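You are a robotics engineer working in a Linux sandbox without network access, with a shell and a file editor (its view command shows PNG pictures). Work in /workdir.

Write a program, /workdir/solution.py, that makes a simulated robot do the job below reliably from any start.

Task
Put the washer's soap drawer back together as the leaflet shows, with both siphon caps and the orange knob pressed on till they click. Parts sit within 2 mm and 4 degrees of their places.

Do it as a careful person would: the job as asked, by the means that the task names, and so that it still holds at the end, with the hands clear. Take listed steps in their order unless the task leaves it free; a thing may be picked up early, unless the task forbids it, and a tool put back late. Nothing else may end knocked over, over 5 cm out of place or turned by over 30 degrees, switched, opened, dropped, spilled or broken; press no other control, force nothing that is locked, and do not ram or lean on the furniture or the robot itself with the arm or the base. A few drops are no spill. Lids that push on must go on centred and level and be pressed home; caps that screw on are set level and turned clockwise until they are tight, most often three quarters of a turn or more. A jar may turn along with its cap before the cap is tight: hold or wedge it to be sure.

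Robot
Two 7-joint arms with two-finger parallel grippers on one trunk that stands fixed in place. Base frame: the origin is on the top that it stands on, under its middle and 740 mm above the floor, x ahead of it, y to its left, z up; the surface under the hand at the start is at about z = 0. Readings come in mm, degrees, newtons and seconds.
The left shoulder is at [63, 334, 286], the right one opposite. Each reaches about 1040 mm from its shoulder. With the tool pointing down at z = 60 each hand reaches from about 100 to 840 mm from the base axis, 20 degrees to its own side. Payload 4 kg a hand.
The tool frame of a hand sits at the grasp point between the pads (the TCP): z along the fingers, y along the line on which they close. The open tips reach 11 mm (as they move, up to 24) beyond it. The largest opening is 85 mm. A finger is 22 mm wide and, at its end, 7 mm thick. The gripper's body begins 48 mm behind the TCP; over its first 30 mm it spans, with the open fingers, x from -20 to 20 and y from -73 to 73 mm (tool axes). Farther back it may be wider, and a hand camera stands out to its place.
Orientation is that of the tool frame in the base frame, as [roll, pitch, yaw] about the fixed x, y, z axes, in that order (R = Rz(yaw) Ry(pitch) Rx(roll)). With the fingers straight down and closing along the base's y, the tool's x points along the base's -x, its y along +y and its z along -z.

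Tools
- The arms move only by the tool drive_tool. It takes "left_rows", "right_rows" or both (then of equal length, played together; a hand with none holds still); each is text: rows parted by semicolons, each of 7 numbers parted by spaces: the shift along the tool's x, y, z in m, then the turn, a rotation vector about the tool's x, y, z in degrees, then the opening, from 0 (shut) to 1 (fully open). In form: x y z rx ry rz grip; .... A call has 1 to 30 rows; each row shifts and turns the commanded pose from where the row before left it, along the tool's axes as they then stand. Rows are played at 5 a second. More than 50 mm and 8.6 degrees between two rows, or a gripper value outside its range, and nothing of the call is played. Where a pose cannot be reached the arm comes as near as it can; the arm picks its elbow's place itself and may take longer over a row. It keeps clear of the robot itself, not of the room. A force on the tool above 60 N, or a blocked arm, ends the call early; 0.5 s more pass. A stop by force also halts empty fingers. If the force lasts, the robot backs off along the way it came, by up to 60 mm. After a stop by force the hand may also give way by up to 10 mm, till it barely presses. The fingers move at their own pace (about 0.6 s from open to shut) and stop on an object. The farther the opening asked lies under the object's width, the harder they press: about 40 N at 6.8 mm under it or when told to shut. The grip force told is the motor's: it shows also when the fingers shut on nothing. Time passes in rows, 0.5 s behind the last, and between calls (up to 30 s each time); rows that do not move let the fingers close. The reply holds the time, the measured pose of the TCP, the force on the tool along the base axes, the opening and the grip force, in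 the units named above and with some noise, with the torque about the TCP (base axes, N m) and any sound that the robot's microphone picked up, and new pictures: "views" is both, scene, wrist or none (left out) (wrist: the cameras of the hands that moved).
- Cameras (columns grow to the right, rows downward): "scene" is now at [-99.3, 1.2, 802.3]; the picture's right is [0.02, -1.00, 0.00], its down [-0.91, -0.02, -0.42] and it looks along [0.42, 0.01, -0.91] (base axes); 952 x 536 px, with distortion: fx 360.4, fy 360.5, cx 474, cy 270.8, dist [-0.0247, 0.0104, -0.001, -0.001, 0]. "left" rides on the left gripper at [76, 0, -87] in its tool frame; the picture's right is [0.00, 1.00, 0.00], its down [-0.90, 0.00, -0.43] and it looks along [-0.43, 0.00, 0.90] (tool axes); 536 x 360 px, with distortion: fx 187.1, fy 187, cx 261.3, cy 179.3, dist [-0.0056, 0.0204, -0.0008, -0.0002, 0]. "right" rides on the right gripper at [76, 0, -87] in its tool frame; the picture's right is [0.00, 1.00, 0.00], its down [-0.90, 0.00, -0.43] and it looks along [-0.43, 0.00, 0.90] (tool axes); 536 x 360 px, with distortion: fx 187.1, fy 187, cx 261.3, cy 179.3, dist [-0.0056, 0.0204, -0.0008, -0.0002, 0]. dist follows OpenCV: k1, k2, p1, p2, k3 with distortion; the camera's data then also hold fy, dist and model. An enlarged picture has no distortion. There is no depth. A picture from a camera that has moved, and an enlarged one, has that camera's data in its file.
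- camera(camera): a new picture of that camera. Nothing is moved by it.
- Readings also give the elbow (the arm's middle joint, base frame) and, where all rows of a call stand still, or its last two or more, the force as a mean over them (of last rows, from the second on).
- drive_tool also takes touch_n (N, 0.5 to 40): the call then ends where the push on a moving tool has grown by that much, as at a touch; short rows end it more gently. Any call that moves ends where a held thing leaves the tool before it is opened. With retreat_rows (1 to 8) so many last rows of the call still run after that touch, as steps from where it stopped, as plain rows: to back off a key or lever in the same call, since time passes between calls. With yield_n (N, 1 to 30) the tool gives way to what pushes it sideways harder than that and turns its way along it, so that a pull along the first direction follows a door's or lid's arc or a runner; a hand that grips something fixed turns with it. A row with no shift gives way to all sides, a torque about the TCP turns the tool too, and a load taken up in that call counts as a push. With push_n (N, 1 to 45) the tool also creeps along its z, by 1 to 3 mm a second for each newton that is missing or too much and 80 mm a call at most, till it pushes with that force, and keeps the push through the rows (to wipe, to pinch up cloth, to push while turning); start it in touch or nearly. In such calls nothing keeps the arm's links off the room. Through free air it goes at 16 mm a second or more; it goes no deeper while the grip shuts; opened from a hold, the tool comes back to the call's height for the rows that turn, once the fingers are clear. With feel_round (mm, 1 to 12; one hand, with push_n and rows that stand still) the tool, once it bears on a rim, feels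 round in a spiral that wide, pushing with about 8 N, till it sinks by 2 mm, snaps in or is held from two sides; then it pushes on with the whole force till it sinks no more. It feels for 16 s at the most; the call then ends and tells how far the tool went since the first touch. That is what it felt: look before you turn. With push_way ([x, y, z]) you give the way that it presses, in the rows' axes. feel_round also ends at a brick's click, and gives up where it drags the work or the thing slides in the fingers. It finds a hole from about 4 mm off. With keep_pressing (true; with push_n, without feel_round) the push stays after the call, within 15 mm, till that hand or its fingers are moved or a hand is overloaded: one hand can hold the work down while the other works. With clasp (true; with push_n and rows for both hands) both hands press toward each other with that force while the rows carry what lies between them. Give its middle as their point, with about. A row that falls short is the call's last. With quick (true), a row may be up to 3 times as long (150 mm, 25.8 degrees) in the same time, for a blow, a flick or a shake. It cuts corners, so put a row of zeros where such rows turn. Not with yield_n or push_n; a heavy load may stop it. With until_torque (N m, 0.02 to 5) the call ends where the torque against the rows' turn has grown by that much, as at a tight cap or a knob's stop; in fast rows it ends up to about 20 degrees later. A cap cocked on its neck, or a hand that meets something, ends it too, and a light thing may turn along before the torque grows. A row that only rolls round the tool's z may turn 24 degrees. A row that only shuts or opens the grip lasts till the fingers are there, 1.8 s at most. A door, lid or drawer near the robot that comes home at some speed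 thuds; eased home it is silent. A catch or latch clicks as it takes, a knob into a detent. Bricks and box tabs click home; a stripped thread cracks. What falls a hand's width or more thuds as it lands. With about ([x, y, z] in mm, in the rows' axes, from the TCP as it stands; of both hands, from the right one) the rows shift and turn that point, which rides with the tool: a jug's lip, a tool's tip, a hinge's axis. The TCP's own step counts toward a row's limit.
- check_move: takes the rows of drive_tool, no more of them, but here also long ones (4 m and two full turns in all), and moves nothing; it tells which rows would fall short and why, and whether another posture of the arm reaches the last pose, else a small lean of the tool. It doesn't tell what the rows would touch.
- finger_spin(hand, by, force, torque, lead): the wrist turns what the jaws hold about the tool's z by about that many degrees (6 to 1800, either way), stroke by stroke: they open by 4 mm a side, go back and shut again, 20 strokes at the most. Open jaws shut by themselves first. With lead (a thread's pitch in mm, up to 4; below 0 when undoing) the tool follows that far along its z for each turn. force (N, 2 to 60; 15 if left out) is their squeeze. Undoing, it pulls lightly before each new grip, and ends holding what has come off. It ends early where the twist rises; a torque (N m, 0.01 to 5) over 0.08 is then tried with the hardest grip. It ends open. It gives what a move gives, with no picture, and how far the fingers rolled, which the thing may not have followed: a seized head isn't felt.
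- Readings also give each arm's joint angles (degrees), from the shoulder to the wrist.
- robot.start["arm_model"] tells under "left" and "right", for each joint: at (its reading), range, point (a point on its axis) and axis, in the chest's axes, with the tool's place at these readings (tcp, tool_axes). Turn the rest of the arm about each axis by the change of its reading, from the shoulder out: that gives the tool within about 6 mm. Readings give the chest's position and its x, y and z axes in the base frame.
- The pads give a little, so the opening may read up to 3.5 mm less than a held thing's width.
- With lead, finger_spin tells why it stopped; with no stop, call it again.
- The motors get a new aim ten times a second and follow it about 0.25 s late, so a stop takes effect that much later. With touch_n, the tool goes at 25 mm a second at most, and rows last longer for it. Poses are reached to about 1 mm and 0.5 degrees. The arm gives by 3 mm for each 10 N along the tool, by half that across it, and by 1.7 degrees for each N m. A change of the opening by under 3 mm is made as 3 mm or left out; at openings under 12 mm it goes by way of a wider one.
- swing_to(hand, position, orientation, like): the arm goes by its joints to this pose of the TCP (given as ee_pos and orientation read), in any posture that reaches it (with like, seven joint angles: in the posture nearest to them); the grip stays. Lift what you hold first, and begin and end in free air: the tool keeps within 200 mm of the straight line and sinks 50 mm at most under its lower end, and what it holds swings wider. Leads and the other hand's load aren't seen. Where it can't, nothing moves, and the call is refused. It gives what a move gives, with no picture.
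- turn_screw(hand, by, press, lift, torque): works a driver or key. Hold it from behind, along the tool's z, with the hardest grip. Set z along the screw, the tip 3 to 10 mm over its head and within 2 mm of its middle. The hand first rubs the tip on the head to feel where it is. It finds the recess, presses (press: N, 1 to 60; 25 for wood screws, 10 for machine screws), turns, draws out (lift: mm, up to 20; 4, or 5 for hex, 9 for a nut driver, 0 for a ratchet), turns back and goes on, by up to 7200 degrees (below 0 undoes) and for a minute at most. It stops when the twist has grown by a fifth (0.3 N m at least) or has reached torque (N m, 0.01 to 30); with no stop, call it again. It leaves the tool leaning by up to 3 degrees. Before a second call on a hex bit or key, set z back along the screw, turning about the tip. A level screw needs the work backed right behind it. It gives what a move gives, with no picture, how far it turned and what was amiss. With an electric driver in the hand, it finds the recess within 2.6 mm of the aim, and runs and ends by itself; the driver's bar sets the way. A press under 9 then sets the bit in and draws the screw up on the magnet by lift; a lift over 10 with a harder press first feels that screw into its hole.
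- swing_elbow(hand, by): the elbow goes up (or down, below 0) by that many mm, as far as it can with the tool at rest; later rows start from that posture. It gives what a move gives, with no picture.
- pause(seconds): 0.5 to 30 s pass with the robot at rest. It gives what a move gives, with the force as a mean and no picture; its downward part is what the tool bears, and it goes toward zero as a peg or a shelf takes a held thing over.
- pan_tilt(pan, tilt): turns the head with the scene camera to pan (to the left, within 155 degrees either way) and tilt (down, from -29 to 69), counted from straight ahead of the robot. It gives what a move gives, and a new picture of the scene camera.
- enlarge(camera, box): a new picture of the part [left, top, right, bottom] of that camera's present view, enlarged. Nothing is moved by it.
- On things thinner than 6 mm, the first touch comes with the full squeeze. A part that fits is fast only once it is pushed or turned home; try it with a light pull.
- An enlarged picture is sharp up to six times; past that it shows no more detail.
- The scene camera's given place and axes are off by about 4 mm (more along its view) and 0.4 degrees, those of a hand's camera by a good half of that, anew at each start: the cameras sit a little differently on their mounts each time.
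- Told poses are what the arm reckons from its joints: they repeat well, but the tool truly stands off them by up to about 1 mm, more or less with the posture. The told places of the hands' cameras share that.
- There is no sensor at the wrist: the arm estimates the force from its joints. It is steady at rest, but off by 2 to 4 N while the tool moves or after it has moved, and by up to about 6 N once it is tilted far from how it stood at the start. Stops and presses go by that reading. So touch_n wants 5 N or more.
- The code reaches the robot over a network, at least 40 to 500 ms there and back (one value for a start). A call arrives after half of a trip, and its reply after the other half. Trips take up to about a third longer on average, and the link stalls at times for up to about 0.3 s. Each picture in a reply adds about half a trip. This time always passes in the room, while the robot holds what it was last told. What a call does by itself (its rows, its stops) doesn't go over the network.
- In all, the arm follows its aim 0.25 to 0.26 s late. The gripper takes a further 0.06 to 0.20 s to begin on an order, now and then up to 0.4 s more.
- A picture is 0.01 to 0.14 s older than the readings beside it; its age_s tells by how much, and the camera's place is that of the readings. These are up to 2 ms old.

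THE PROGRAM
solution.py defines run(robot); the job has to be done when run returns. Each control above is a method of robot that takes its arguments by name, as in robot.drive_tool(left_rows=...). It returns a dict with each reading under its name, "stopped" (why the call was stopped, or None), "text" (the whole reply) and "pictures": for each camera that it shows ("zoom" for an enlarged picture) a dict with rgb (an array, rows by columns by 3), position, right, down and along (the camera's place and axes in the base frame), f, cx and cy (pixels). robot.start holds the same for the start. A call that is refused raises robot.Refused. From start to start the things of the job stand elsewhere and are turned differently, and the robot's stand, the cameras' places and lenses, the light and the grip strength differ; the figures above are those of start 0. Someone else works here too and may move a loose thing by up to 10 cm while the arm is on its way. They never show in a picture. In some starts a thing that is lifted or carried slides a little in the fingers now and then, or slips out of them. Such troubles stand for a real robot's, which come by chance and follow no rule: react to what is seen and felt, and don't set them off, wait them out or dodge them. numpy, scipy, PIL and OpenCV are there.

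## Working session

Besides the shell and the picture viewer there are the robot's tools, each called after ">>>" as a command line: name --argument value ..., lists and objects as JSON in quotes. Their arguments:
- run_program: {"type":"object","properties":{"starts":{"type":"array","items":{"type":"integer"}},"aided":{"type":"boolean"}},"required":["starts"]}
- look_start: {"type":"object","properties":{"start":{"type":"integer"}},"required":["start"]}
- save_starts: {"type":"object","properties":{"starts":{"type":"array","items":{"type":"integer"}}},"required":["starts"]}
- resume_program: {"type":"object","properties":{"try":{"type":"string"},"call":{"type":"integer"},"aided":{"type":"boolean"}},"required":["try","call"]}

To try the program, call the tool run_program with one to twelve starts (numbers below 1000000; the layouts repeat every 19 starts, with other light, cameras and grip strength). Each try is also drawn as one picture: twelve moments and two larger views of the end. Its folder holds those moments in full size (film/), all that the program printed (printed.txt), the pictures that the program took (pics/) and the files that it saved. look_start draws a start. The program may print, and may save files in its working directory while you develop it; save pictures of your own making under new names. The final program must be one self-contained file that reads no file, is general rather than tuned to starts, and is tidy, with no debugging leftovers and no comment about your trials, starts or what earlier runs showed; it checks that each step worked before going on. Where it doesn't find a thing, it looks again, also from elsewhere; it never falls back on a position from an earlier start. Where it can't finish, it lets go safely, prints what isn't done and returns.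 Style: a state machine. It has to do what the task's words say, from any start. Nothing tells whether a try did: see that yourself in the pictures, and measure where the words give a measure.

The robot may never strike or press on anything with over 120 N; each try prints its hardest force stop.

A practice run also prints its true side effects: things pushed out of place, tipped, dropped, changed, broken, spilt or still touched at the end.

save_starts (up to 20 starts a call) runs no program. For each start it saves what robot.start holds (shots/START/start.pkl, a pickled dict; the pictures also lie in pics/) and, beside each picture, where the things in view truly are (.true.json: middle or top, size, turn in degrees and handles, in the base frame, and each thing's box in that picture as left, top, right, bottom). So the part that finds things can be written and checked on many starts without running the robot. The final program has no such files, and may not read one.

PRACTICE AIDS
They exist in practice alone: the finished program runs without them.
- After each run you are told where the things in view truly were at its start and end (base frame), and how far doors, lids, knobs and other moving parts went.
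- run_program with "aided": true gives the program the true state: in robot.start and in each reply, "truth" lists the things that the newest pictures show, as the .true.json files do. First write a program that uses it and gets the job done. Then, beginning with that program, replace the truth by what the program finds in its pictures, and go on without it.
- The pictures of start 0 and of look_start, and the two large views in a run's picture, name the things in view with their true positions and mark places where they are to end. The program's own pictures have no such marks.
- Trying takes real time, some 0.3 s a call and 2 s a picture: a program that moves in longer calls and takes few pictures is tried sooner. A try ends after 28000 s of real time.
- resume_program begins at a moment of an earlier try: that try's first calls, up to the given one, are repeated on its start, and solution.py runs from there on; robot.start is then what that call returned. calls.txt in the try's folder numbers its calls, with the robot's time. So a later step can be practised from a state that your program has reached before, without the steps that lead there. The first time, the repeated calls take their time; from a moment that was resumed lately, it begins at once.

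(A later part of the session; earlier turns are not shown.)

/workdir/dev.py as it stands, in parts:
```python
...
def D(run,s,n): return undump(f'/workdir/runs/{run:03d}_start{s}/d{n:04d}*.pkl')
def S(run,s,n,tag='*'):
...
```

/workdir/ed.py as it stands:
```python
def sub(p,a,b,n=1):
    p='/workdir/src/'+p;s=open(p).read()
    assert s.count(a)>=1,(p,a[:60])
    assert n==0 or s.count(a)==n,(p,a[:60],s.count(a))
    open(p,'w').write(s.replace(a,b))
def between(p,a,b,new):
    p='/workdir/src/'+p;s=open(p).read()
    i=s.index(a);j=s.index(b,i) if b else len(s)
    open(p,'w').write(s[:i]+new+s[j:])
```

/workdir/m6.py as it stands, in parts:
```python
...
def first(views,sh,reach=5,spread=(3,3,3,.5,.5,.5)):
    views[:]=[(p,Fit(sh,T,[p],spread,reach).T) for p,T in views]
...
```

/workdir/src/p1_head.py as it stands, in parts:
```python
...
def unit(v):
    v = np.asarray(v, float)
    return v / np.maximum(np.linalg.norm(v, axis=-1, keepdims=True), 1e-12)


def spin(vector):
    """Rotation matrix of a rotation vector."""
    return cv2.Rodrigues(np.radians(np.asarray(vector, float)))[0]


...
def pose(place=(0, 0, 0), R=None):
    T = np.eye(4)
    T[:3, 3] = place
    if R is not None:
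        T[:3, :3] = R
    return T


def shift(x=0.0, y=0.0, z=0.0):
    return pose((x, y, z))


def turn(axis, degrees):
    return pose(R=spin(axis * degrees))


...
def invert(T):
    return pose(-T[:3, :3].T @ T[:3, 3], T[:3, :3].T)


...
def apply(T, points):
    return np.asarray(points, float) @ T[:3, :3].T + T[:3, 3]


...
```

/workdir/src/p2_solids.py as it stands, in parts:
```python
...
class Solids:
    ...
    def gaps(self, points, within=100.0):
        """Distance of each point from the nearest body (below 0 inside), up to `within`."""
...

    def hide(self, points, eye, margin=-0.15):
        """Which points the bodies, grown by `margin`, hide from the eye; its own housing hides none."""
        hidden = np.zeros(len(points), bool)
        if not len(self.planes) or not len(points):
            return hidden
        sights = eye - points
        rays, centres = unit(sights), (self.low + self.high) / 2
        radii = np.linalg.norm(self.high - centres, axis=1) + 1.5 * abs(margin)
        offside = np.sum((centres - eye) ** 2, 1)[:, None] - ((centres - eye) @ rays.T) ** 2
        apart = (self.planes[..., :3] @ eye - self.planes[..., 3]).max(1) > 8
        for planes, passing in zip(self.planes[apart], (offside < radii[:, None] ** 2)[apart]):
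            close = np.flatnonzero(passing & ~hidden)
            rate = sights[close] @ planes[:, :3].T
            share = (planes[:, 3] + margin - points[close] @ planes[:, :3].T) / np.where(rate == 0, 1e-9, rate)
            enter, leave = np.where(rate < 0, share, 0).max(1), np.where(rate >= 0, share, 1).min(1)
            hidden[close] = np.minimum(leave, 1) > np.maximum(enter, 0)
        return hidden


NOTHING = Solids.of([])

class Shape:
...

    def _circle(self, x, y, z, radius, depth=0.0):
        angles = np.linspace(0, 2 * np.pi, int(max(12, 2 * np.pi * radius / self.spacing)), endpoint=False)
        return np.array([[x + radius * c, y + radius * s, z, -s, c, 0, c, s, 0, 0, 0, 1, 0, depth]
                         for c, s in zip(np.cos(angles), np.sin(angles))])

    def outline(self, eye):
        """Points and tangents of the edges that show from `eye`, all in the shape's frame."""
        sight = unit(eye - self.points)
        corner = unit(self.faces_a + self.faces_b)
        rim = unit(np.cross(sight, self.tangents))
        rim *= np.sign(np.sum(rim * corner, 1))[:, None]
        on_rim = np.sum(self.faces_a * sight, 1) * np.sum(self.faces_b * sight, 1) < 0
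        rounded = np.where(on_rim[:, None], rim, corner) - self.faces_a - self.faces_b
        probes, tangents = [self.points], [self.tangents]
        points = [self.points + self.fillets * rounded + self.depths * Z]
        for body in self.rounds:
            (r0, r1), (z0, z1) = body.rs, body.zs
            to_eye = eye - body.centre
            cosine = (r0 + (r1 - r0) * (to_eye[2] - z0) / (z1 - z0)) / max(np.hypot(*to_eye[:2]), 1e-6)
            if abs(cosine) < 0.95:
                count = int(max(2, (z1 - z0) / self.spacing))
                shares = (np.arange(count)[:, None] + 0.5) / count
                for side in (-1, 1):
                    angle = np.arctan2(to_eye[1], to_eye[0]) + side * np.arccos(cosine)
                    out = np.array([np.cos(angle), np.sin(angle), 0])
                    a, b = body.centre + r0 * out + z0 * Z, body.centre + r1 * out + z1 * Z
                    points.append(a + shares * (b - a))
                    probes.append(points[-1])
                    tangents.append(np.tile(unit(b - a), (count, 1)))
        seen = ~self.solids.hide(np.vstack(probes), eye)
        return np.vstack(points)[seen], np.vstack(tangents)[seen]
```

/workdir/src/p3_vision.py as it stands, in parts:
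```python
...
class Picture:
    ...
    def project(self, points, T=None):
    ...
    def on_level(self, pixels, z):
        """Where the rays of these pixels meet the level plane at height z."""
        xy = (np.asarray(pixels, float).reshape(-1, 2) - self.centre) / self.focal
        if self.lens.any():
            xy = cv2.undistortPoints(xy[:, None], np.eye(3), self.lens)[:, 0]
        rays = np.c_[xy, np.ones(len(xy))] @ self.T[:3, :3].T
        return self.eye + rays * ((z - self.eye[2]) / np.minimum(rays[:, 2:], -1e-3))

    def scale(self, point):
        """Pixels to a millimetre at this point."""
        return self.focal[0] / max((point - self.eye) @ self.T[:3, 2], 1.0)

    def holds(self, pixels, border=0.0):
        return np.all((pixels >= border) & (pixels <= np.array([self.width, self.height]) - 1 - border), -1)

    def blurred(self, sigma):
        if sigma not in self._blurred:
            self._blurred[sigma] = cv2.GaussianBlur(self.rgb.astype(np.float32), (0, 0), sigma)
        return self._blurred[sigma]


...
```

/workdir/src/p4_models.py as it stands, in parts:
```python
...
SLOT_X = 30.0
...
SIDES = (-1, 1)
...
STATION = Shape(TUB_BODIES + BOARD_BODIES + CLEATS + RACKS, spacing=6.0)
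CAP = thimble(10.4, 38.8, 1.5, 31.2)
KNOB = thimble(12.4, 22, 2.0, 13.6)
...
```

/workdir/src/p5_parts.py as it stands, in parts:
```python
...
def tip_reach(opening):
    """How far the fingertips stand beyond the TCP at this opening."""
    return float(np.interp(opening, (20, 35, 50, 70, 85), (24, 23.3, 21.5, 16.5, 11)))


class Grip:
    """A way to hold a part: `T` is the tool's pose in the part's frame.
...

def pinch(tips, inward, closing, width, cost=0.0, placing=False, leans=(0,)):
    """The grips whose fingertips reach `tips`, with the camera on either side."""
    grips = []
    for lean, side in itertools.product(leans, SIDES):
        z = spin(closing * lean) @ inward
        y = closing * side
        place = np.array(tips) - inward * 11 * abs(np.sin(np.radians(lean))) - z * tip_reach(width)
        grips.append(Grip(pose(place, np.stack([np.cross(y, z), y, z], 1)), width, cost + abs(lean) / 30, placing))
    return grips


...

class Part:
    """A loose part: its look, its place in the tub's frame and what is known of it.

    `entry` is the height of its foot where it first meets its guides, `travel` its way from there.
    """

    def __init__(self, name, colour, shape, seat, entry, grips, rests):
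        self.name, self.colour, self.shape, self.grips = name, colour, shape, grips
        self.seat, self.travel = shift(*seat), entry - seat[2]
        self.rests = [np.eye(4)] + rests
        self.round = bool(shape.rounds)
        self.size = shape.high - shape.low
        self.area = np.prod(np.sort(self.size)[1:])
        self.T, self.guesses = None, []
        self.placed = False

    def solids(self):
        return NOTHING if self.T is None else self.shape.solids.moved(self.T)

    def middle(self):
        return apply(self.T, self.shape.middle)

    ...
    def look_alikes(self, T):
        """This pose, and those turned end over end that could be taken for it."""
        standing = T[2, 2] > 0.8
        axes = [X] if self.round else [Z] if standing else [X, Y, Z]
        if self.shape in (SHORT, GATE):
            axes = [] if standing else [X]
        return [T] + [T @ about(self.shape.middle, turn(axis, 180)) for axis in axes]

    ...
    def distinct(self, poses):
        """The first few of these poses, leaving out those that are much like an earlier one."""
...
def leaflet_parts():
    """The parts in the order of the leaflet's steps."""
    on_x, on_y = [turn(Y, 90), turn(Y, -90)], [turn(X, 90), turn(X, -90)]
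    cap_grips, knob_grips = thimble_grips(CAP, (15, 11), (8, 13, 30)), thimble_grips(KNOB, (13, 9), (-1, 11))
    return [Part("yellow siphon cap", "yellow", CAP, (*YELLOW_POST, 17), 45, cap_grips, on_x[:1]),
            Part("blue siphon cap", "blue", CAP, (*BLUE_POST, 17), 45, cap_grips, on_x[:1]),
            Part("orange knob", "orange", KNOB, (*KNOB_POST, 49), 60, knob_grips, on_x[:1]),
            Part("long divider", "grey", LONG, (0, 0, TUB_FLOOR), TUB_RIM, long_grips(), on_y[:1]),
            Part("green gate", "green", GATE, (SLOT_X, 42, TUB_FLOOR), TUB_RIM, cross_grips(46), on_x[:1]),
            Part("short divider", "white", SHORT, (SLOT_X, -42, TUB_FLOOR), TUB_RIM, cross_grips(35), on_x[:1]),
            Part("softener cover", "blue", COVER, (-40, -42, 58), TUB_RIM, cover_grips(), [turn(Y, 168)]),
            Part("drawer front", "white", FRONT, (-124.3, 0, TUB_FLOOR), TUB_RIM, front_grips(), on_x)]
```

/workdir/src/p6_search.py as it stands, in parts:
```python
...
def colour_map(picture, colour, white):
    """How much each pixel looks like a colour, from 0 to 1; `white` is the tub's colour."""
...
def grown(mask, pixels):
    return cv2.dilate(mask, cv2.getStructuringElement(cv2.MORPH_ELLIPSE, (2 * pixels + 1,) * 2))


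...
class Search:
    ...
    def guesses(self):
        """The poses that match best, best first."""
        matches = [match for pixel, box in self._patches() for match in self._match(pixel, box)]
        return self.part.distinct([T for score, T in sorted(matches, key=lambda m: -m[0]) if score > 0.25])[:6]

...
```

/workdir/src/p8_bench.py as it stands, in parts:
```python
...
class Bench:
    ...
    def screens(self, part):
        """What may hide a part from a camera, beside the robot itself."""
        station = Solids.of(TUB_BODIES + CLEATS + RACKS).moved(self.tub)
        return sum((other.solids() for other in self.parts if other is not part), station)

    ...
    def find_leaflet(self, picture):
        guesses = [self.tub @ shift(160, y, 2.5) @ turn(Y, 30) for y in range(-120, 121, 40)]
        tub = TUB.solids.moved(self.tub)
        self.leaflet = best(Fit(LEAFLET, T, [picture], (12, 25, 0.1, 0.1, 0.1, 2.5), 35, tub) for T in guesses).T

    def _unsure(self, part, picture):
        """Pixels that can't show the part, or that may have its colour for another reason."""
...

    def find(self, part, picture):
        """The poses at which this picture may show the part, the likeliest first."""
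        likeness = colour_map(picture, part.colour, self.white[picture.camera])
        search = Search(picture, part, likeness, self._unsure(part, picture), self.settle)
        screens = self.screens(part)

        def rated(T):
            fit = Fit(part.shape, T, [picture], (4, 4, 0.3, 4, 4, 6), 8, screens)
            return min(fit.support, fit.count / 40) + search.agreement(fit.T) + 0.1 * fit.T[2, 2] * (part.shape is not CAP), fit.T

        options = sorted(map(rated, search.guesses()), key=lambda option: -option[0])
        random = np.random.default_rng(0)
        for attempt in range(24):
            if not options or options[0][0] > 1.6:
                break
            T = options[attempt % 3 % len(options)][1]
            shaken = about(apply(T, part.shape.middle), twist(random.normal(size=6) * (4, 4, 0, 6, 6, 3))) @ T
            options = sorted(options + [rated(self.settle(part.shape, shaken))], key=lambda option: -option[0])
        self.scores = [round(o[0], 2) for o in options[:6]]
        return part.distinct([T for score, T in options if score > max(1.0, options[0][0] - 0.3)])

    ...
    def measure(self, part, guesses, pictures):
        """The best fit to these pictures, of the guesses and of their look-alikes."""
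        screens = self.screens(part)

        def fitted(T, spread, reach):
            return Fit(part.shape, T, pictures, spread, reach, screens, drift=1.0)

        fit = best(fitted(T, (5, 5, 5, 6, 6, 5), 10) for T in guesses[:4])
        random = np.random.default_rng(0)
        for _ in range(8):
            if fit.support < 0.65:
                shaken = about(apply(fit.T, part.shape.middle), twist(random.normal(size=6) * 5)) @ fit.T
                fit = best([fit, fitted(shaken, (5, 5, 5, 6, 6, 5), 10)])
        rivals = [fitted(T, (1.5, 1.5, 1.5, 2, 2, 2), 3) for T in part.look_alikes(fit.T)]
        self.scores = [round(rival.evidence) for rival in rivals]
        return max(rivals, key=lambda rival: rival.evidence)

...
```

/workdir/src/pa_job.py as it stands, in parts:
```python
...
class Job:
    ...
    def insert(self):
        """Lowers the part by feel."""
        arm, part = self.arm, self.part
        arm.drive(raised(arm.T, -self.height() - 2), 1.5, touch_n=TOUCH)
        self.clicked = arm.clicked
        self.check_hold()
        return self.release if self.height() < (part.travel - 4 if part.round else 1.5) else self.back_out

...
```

View /workdir/v/a.png

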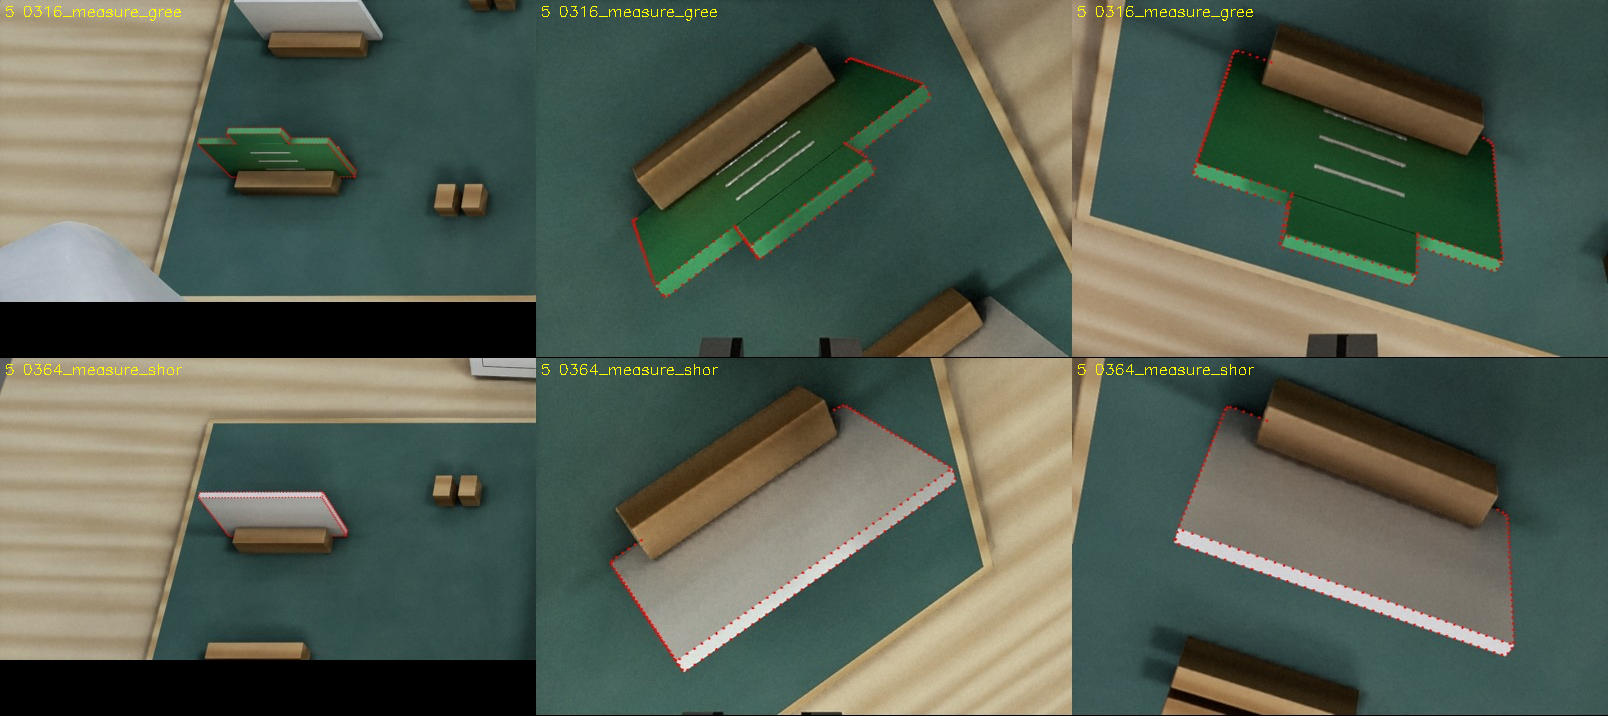

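```bash
cd /workdir && cp -r src runs/src_011 && python3 - <<'EOF'
from ed import *
# ---- solids
between('p2_solids.py',"    def hide(self","NOTHING = ",'''    def blocked(self, points, eye, margin=-0.15):
        """The share of each point's way to the eye at which it leaves the last body, grown by `margin`.

        It is 0 where the way is free. The eye's own housing blocks nothing.
        """
        shares = np.zeros(len(points))
        if not len(self.planes) or not len(points):
            return shares
        sights = eye - points
        rays, centres = unit(sights), (self.low + self.high) / 2
        radii = np.linalg.norm(self.high - centres, axis=1) + 1.5 * abs(margin)
        offside = np.sum((centres - eye) ** 2, 1)[:, None] - ((centres - eye) @ rays.T) ** 2
        apart = (self.planes[..., :3] @ eye - self.planes[..., 3]).max(1) > 8
        for planes, passing in zip(self.planes[apart], (offside < radii[:, None] ** 2)[apart]):
            close = np.flatnonzero(passing)
            rate = sights[close] @ planes[:, :3].T
            share = (planes[:, 3] + margin - points[close] @ planes[:, :3].T) / np.where(rate == 0, 1e-9, rate)
            enter, leave = np.where(rate < 0, share, 0).max(1).clip(0), np.where(rate >= 0, share, 1).min(1).clip(max=1)
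            shares[close] = np.maximum(shares[close], leave * (leave > enter))
        return shares

    def hide(self, points, eye, margin=-0.15):
        return self.blocked(points, eye, margin) > 0


''')
# ---- grips
between('p5_parts.py',"def pinch(","class Part:",'''LEANS = (0, -15, 15, -30, 30)


def pinch(tips, inward, closing, width, cost=0.0, placing=False, leans=LEANS):
    """The grips whose fingertips reach `tips`, leaning about the closing line, with the camera on either side."""
    grips = []
    for lean, side in itertools.product(leans, SIDES):
        z = spin(closing * lean) @ inward
        y = closing * side
        place = np.array(tips) - inward * 11 * abs(np.sin(np.radians(lean))) - z * tip_reach(width)
        grips.append(Grip(pose(place, np.stack([np.cross(y, z), y, z], 1)), width, cost + abs(lean) / 20, placing))
    return grips


def thimble_grips(shape, depths, levels):
    """From the top and the foot, `depths` deep; from the side, with the pads at `levels`; and by both ends."""
    width, height = 2 * shape.high[0], shape.high[2]
    grips = []
    for angle, (rank, depth) in itertools.product(range(0, 180, 30), enumerate(depths)):
        closing, leans = spin(Z * angle) @ Y, (0,) if angle else LEANS
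        grips += pinch((0, 0, height - depth), -Z, closing, width, rank / 2, True, leans)
        grips += pinch((0, 0, depth), Z, closing, width, 1 + rank / 2, False, leans)
    for roll in (0, -12, 12, -25, 25):
        R, cost = spin(Z * roll), abs(roll) / 20
        for (rank, level), beyond in itertools.product(enumerate(levels), (7.5, 4)):
            grips += pinch(R @ (beyond, 0, level), R @ X, R @ Y, width, cost + rank + (7.5 - beyond) / 2)
        for aside in (0, -5, 5):
            grips += pinch(R @ (5, aside, height / 2), R @ X, Z, height, cost + 4 + abs(aside) / 4, leans=(0,))
    return grips


def flat_grips(normal, tips, closing, width, cost):
    """Across a plate that lies on either face; `tips` is mirrored in its middle plane."""
    return [g for s in SIDES for g in pinch(tips + (s - 1) * (tips @ normal) * normal, -s * normal, closing, width, cost)]


def rim_grips(normal, half, height, width, places):
    """On both ends and the foot of a plate that has tumbled; `half` is half its length."""
    along = np.abs(np.cross(normal, Z))
    grips = []
    for depth, cost in ((16, 2), (9, 3)):
        grips += [g for at in places for g in pinch(along * at + Z * depth, Z, normal, width, cost + abs(at) / 30)]
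        grips += [g for s in SIDES for z in (11, height / 2, height - 11)
                  for g in pinch(along * s * (half - depth) + Z * z, -s * along, normal, width, cost)]
    return grips


def long_grips():
    grips = [g for x in (0, -12, -24, -50, 55) for z in (24, 34, 42)
             for g in pinch((x, 0, z), -Z, Y, 4, abs(x) / 30 + (z - 24) / 15, True, LEANS[:3])]
    grips += flat_grips(Y, np.array([SLOT_X, 2.3, 22]), X, 11, 1.0)
    grips += [g for x in (-48, -20, 52) for g in flat_grips(Y, np.array([x, -3.0, 25.5]), Z, 51, 1.5)]
    return grips + rim_grips(Y, 106, 51, 4, (0, -24, 55))


def cross_grips(height):
    """For the gate and the short divider, which are `height` high at their middle."""
    grips = [g for y in (0, -14, 14, -28, 28) for depth in (29, 17, 10)
             for g in pinch((0, y, (51 if y else height) - depth), -Z, X, 4, abs(y) / 12 + (29 - depth) / 15, True)]
    grips += [g for z in (14, 37) for g in flat_grips(X, np.array([-1.5, 0, z]), Y, 78, z / 14)]
    grips += flat_grips(X, np.array([-1.5, 0, height / 2]), Z, height, 2.0)
    return grips + rim_grips(X, 39, 51, 4, (0, -25, 25))


def cover_grips():
    grips = [g for x, z in ((20, 10.5), (20, 16), (10, 13), (34, 13))
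             for g in pinch((x, 0, z), -Z, Y, 14, abs(x - 20) / 10 + (z - 10.5) / 4, True)]
    grips += [g for s in SIDES for g in pinch((-24, 35.7 * s, 12), Z, Y, 12.5, 1)]
    grips += [g for s in SIDES for x in (-20, 55) for g in pinch((x, 29 * s, 4.5), -s * Y, Z, 9, 2)]
    return grips + pinch((52, 0, 4.5), -X, Z, 9, 2) + pinch((-56, 0, 4.5), X, Z, 9, 3)


def front_grips():
    grips = [g for y in (0, -25, 25) for z in (55.5, 60)
             for g in pinch((0, y, z), -Z, X, 14, abs(y) / 25 + (z - 55.5) / 5, True)]
    grips += [g for y in (-25, 0, 25) for g in flat_grips(X, np.array([-5.0, y, 36]), Z, 72, 1.0)]
    grips += pinch((-9, 0, 44), X, Z, 12, 1.5)
    return grips + rim_grips(X, 95, 72, 14, (0, -25, 25))


''')
sub('p5_parts.py',"cross_grips(46)","cross_grips(65)")
sub('p5_parts.py',"cross_grips(35)","cross_grips(51)")
sub('p5_parts.py',"thimble_grips(CAP, (15, 11), (8, 13, 30)), thimble_grips(KNOB, (13, 9), (-1, 11))","thimble_grips(CAP, (26, 15, 11), (8, 13, 20, 30)), thimble_grips(KNOB, (18, 13, 9), (-1, 11, 20))")
sub('p5_parts.py',"""        self.placed = False
""","""        self.placed = self.tumbled = False
""")
sub('p5_parts.py',"standing = T[2, 2] > 0.8","standing = T[2, 2] > 0.8 and not self.tumbled")
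sub('p5_parts.py',"""            axes = [] if standing else [X]""","""            axes = [] if standing else [X]""")
EOF
cat >> src/p6_search.py <<'EOF'


class Clues:
    """What one picture tells of a part in an unknown pose: its colour, and edges that nothing else explains.

    `known` lists the other things as (shape, pose), and `solids` is all that may hide the part.
    """

    BINS = 8

    def __init__(self, picture, field, known, solids, spot):
        self.picture, scale = picture, picture.scale(spot)
        self.field = cv2.blur(grown(field, max(1, round(scale))), (int(3 * scale) + 1,) * 2)
        rows, columns = np.mgrid[1:picture.height + 3:3, 1:picture.width + 3:3]
        ground = picture.on_level(np.c_[columns.ravel(), rows.ravel()], 0)
        self.heights = (solids.blocked(ground, picture.eye) * picture.eye[2]).reshape(rows.shape)

        explained = np.zeros(field.shape, np.uint8)
        for shape, T in known:
            points, tangents = shape.outline(apply(invert(T), picture.eye))
            shown = ~solids.hide(apply(T, points), picture.eye, -0.6)
            ends = [picture.project(apply(T, points + s * 0.5 * shape.spacing * tangents)[shown]) for s in SIDES]
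            cv2.polylines(explained, np.rint(np.stack(ends, 1).clip(-1e4, 1e4)).astype(np.int32), False, 1, int(2.5 * scale) + 1)
        slopes = np.stack([cv2.Sobel(picture.blurred(1.0), cv2.CV_32F, *order) for order in ((1, 0), (0, 1))])
        dx, dy = np.take_along_axis(slopes, np.hypot(*slopes).argmax(2)[None, ..., None], 3)[..., 0]
        edges = (cv2.Canny(dx.astype(np.int16), dy.astype(np.int16), 14, 28, L2gradient=True) > 0) & (explained == 0)
        bearing = np.arctan2(dx, -dy) * self.BINS / np.pi
        others = [~edges | (np.abs((bearing - i + self.BINS / 2) % self.BINS - self.BINS / 2) > 1) for i in range(self.BINS)]
        self.distances = np.stack([cv2.distanceTransform(o.astype(np.uint8), cv2.DIST_L2, 3) for o in others]) / scale

    def rate(self, points, tangents, faces, reach):
        """A score for each row of edge points: for colour under them, and for an edge within `reach`."""
        picture = self.picture
        pixels = picture.project(points)
        along = picture.project(points + tangents) - pixels
        inside = picture.holds(pixels)
        u, v = np.moveaxis(np.rint(pixels * inside[..., None]).astype(int), -1, 0)
        shown = inside & (points[..., 2] > self.heights[v // 3, u // 3] - 3)
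        facing = np.max([np.einsum("...i,...i", face, picture.eye - points) for face in faces], 0) > 0
        bins = np.rint(np.arctan2(along[..., 1], along[..., 0]) * self.BINS / np.pi).astype(int) % self.BINS
        edge = 1 / (1 + (self.distances[bins, v, u] / reach) ** 2) - 0.3
        return np.mean(shown * (self.field[v, u] + 2 * facing * edge), -1)


def hunt(part, clues, spot, seeds):
    """Poses of a part that may lie anyhow near a spot, the likeliest first.

    Many random poses compete, and each is improved by trying turns about its own edge points.
    """
    shape, random = part.shape, np.random.default_rng(len(seeds) + int(spot[0]))
    chosen = slice(None, None, len(shape.points) // 70)
    local = np.stack([a[chosen] for a in (shape.points, shape.tangents, shape.faces_a, shape.faces_b)])

    def rate(R, t, reach):
        points, tangents, *faces = (local[:, None] @ R.swapaxes(1, 2)).astype(np.float32)
        return sum(c.rate(points + t[:, None], tangents, faces, reach) for c in clues)

    R = Rotation.random(24000, random_state=random).as_matrix()
    t = spot + random.normal(size=(len(R), 3)) * random.uniform(0.2, 1, (len(R), 1)) * (20 + part.size.max() / 6) - R @ shape.middle
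    kept = np.argsort(-np.concatenate([rate(R[i:i + 3000], t[i:i + 3000], 7) for i in range(0, len(R), 3000)]))[:640]
    R, t = np.vstack([R[kept], *[T[None, :3, :3] for T in seeds]]), np.vstack([t[kept], *[T[:3, 3] for T in seeds]])
    for reach, survivors in ((6, 320), (4.5, 160), (3.5, 80), (2.5, 60), (1.8, 40), (1.2, 40)):
        for _ in range(8):
            count = len(R)
            sizes = reach * np.exp(random.uniform(-2, 1, (count, 8, 1))) * (np.arange(8) > 0)[:, None]
            turns = random.normal(size=(count, 8, 3)) * (random.random((count, 8, 3)) < 0.6) * sizes * 4 / part.size.clip(30)[::-1]
            shifts = random.normal(size=(count, 8, 3)) * (random.random((count, 8, 3)) < 0.4) * sizes
            pivots = random.choice(local[0], (count, 8))[..., None]
            tried_R = R[:, None] @ Rotation.from_rotvec(turns.reshape(-1, 3)).as_matrix().reshape(count, 8, 3, 3)
            tried_t = t[:, None] + (R[:, None] @ (pivots + shifts[..., None]) - tried_R @ pivots)[..., 0]
            scores = rate(tried_R.reshape(-1, 3, 3), tried_t.reshape(-1, 3), reach).reshape(count, 8)
            R, t = (a[np.arange(count), scores.argmax(1)] for a in (tried_R, tried_t))
        kept = np.argsort(-scores.max(1))[:survivors]
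        R, t = R[kept], t[kept]
    return part.distinct([pose(*both) for both in zip(t, R)])
EOF
python3 - <<'EOF'
import sys;sys.path.insert(0,'/workdir')
from ed import *
sub('p6_search.py',"* sizes * 4 / part.size.clip(30)[::-1]","* sizes / levers")
sub('p6_search.py',"""
    def rate(R, t, reach):""","""    levers = np.sqrt(np.sum(part.size ** 2) - part.size ** 2) / 3

    def rate(R, t, reach):""")
sub('p8_bench.py',"""    def find(self, part, picture):""","""    def clues(self, part, picture, spot):
        likeness = colour_map(picture, part.colour, self.white[picture.camera])
        field = np.where(self._unsure(part, picture), np.minimum(2 * likeness - 1, 0), 2 * likeness - 1).astype(np.float32)
        known = [(p.shape, p.T) for p in self.parts if p is not part and p.T is not None] + [(STATION, self.tub)]
        return Clues(picture, field, known, self.screens(part) + picture.cover, spot)

    def find(self, part, picture):""")
EOF
cat > m21.py <<'EOF'
from dev import *
j,b=S(11,2,0,'survey')
b.tub=shift(330,40.3);b.leaflet=b.tub@shift(160,14,2.5)@turn(Y,30);p=b.parts[2]
for n in (180,192,203):
    d=D(10,1,n);ps=d['pictures'];b.white={c:np.array([215,212,212.]) for c in('left','right','scene')}
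    spot=np.array([469,-61,30.]);t=time.time()
    cl=[b.clues(p,x,spot) for x in ps];t1=time.time()
    g=hunt(p,cl,spot,[]);t2=time.time()
    f=b.measure(p,g,ps);print(t1-t,t2-t1,time.time()-t2,[T[:3,2] for T in g],f.support,apply(f.T,p.shape.middle),f.T[:3,2],b.scores)
EOF
python3 m21.py
```

```text
0.43300342559814453 4.429356336593628 0.2733910083770752 [array([0.48, 0.33, 0.81])] 0.8912661489757666 [472.47 -61.16  16.23] [-0.5  -0.25 -0.83] [130, 289]
0.3871159553527832 4.508710145950317 1.222388505935669 [array([-0.34,  0.16,  0.93])] 0.38134516851783623 [473.65 -61.93  12.16] [-0.67  0.14  0.73] [1, -32]
0.35076355934143066 4.5509192943573 0.3979451656341553 [array([0.52, 0.25, 0.82]), array([-0.4 ,  0.13,  0.91])] 0.8956713580210166 [471.72 -61.    16.61] [-0.51 -0.25 -0.83] [150, 303]
```

```bash
cd /workdir && python3 - <<'EOF'
from ed import *
between('p2_solids.py',"    def _circle(","    def outline(",'''    def _circle(self, x, y, z, radius, depth=0.0):
        rows = []
        for angle in np.linspace(0, 360, int(max(12, 2 * np.pi * radius / self.spacing)), endpoint=False):
            ways = np.array([spin(Z * angle) @ X, Z, -Z])
            point = (x, y, z) + radius * ways[0]
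            faces = ways[np.argsort(-self.solids.gaps(point + ways, 2))]
            sharp = self.solids.gaps(point + faces[1:2], 2)[0] > 0.3
            rows.append([*point, *np.cross(Z, ways[0]), *faces[0], *faces[int(sharp)], 0, depth])
        return np.array(rows)

''')
sub('p6_search.py',"""        kept = np.argsort(-scores.max(1))[:survivors]
        R, t = R[kept], t[kept]
""","""        order = np.argsort(-scores.max(1))
        axes = R[..., 2] if part.round else np.c_[R[..., 0], R[..., 2]]
        kinds = np.rint(np.c_[(t + R @ shape.middle) / 12, 2.5 * axes])[order]
        kept = order[np.sort(np.unique(kinds, axis=0, return_index=True)[1])[:survivors]]
        R, t = R[kept], t[kept]
""")
sub('p8_bench.py',"for T in guesses[:4])","for T in guesses)")
sub('p2_solids.py',"        corner = unit(self.faces_a + self.faces_b)","        corner = unit(self.faces_a + self.faces_b)")
EOF
time python3 m21.py
```

```text
0.4046196937561035 3.6851789951324463 0.9573357105255127 [array([-0.44, -0.22, -0.87]), array([0.54, 0.21, 0.81]), array([-0.04,  0.98, -0.19]), array([-0.3 ,  0.09,  0.95]), array([ 0.18, -0.25, -0.95]), array([ 0.23, -0.95,  0.2 ])] 0.8875610477969821 [472.39 -61.2   15.85] [-0.51 -0.25 -0.83] [289, 126]
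0.4210355281829834 3.6306076049804688 0.8778634071350098 [array([-0.46, -0.24, -0.85]), array([0.49, 0.26, 0.83]), array([ 0.22, -0.95,  0.22]), array([-0.05,  0.98, -0.19]), array([-0.24,  0.08,  0.97]), array([ 0.01, -0.22, -0.98])] 0.8942774314219689 [471.52 -61.1   16.4 ] [-0.51 -0.25 -0.83] [305, 148]
0.3587918281555176 3.6084694862365723 0.9398899078369141 [array([-0.48, -0.27, -0.84]), array([0.5 , 0.27, 0.82]), array([ 0.15, -0.97,  0.17]), array([-0.01,  0.97, -0.22]), array([-0.2 , -0.17,  0.96]), array([-0.95, -0.22, -0.24])] 0.8815641493976256 [471.64 -61.05  16.34] [-0.51 -0.25 -0.83] [301, 139]
real	0m15.763s
user	0m15.276s
sys	0m0.385s
```

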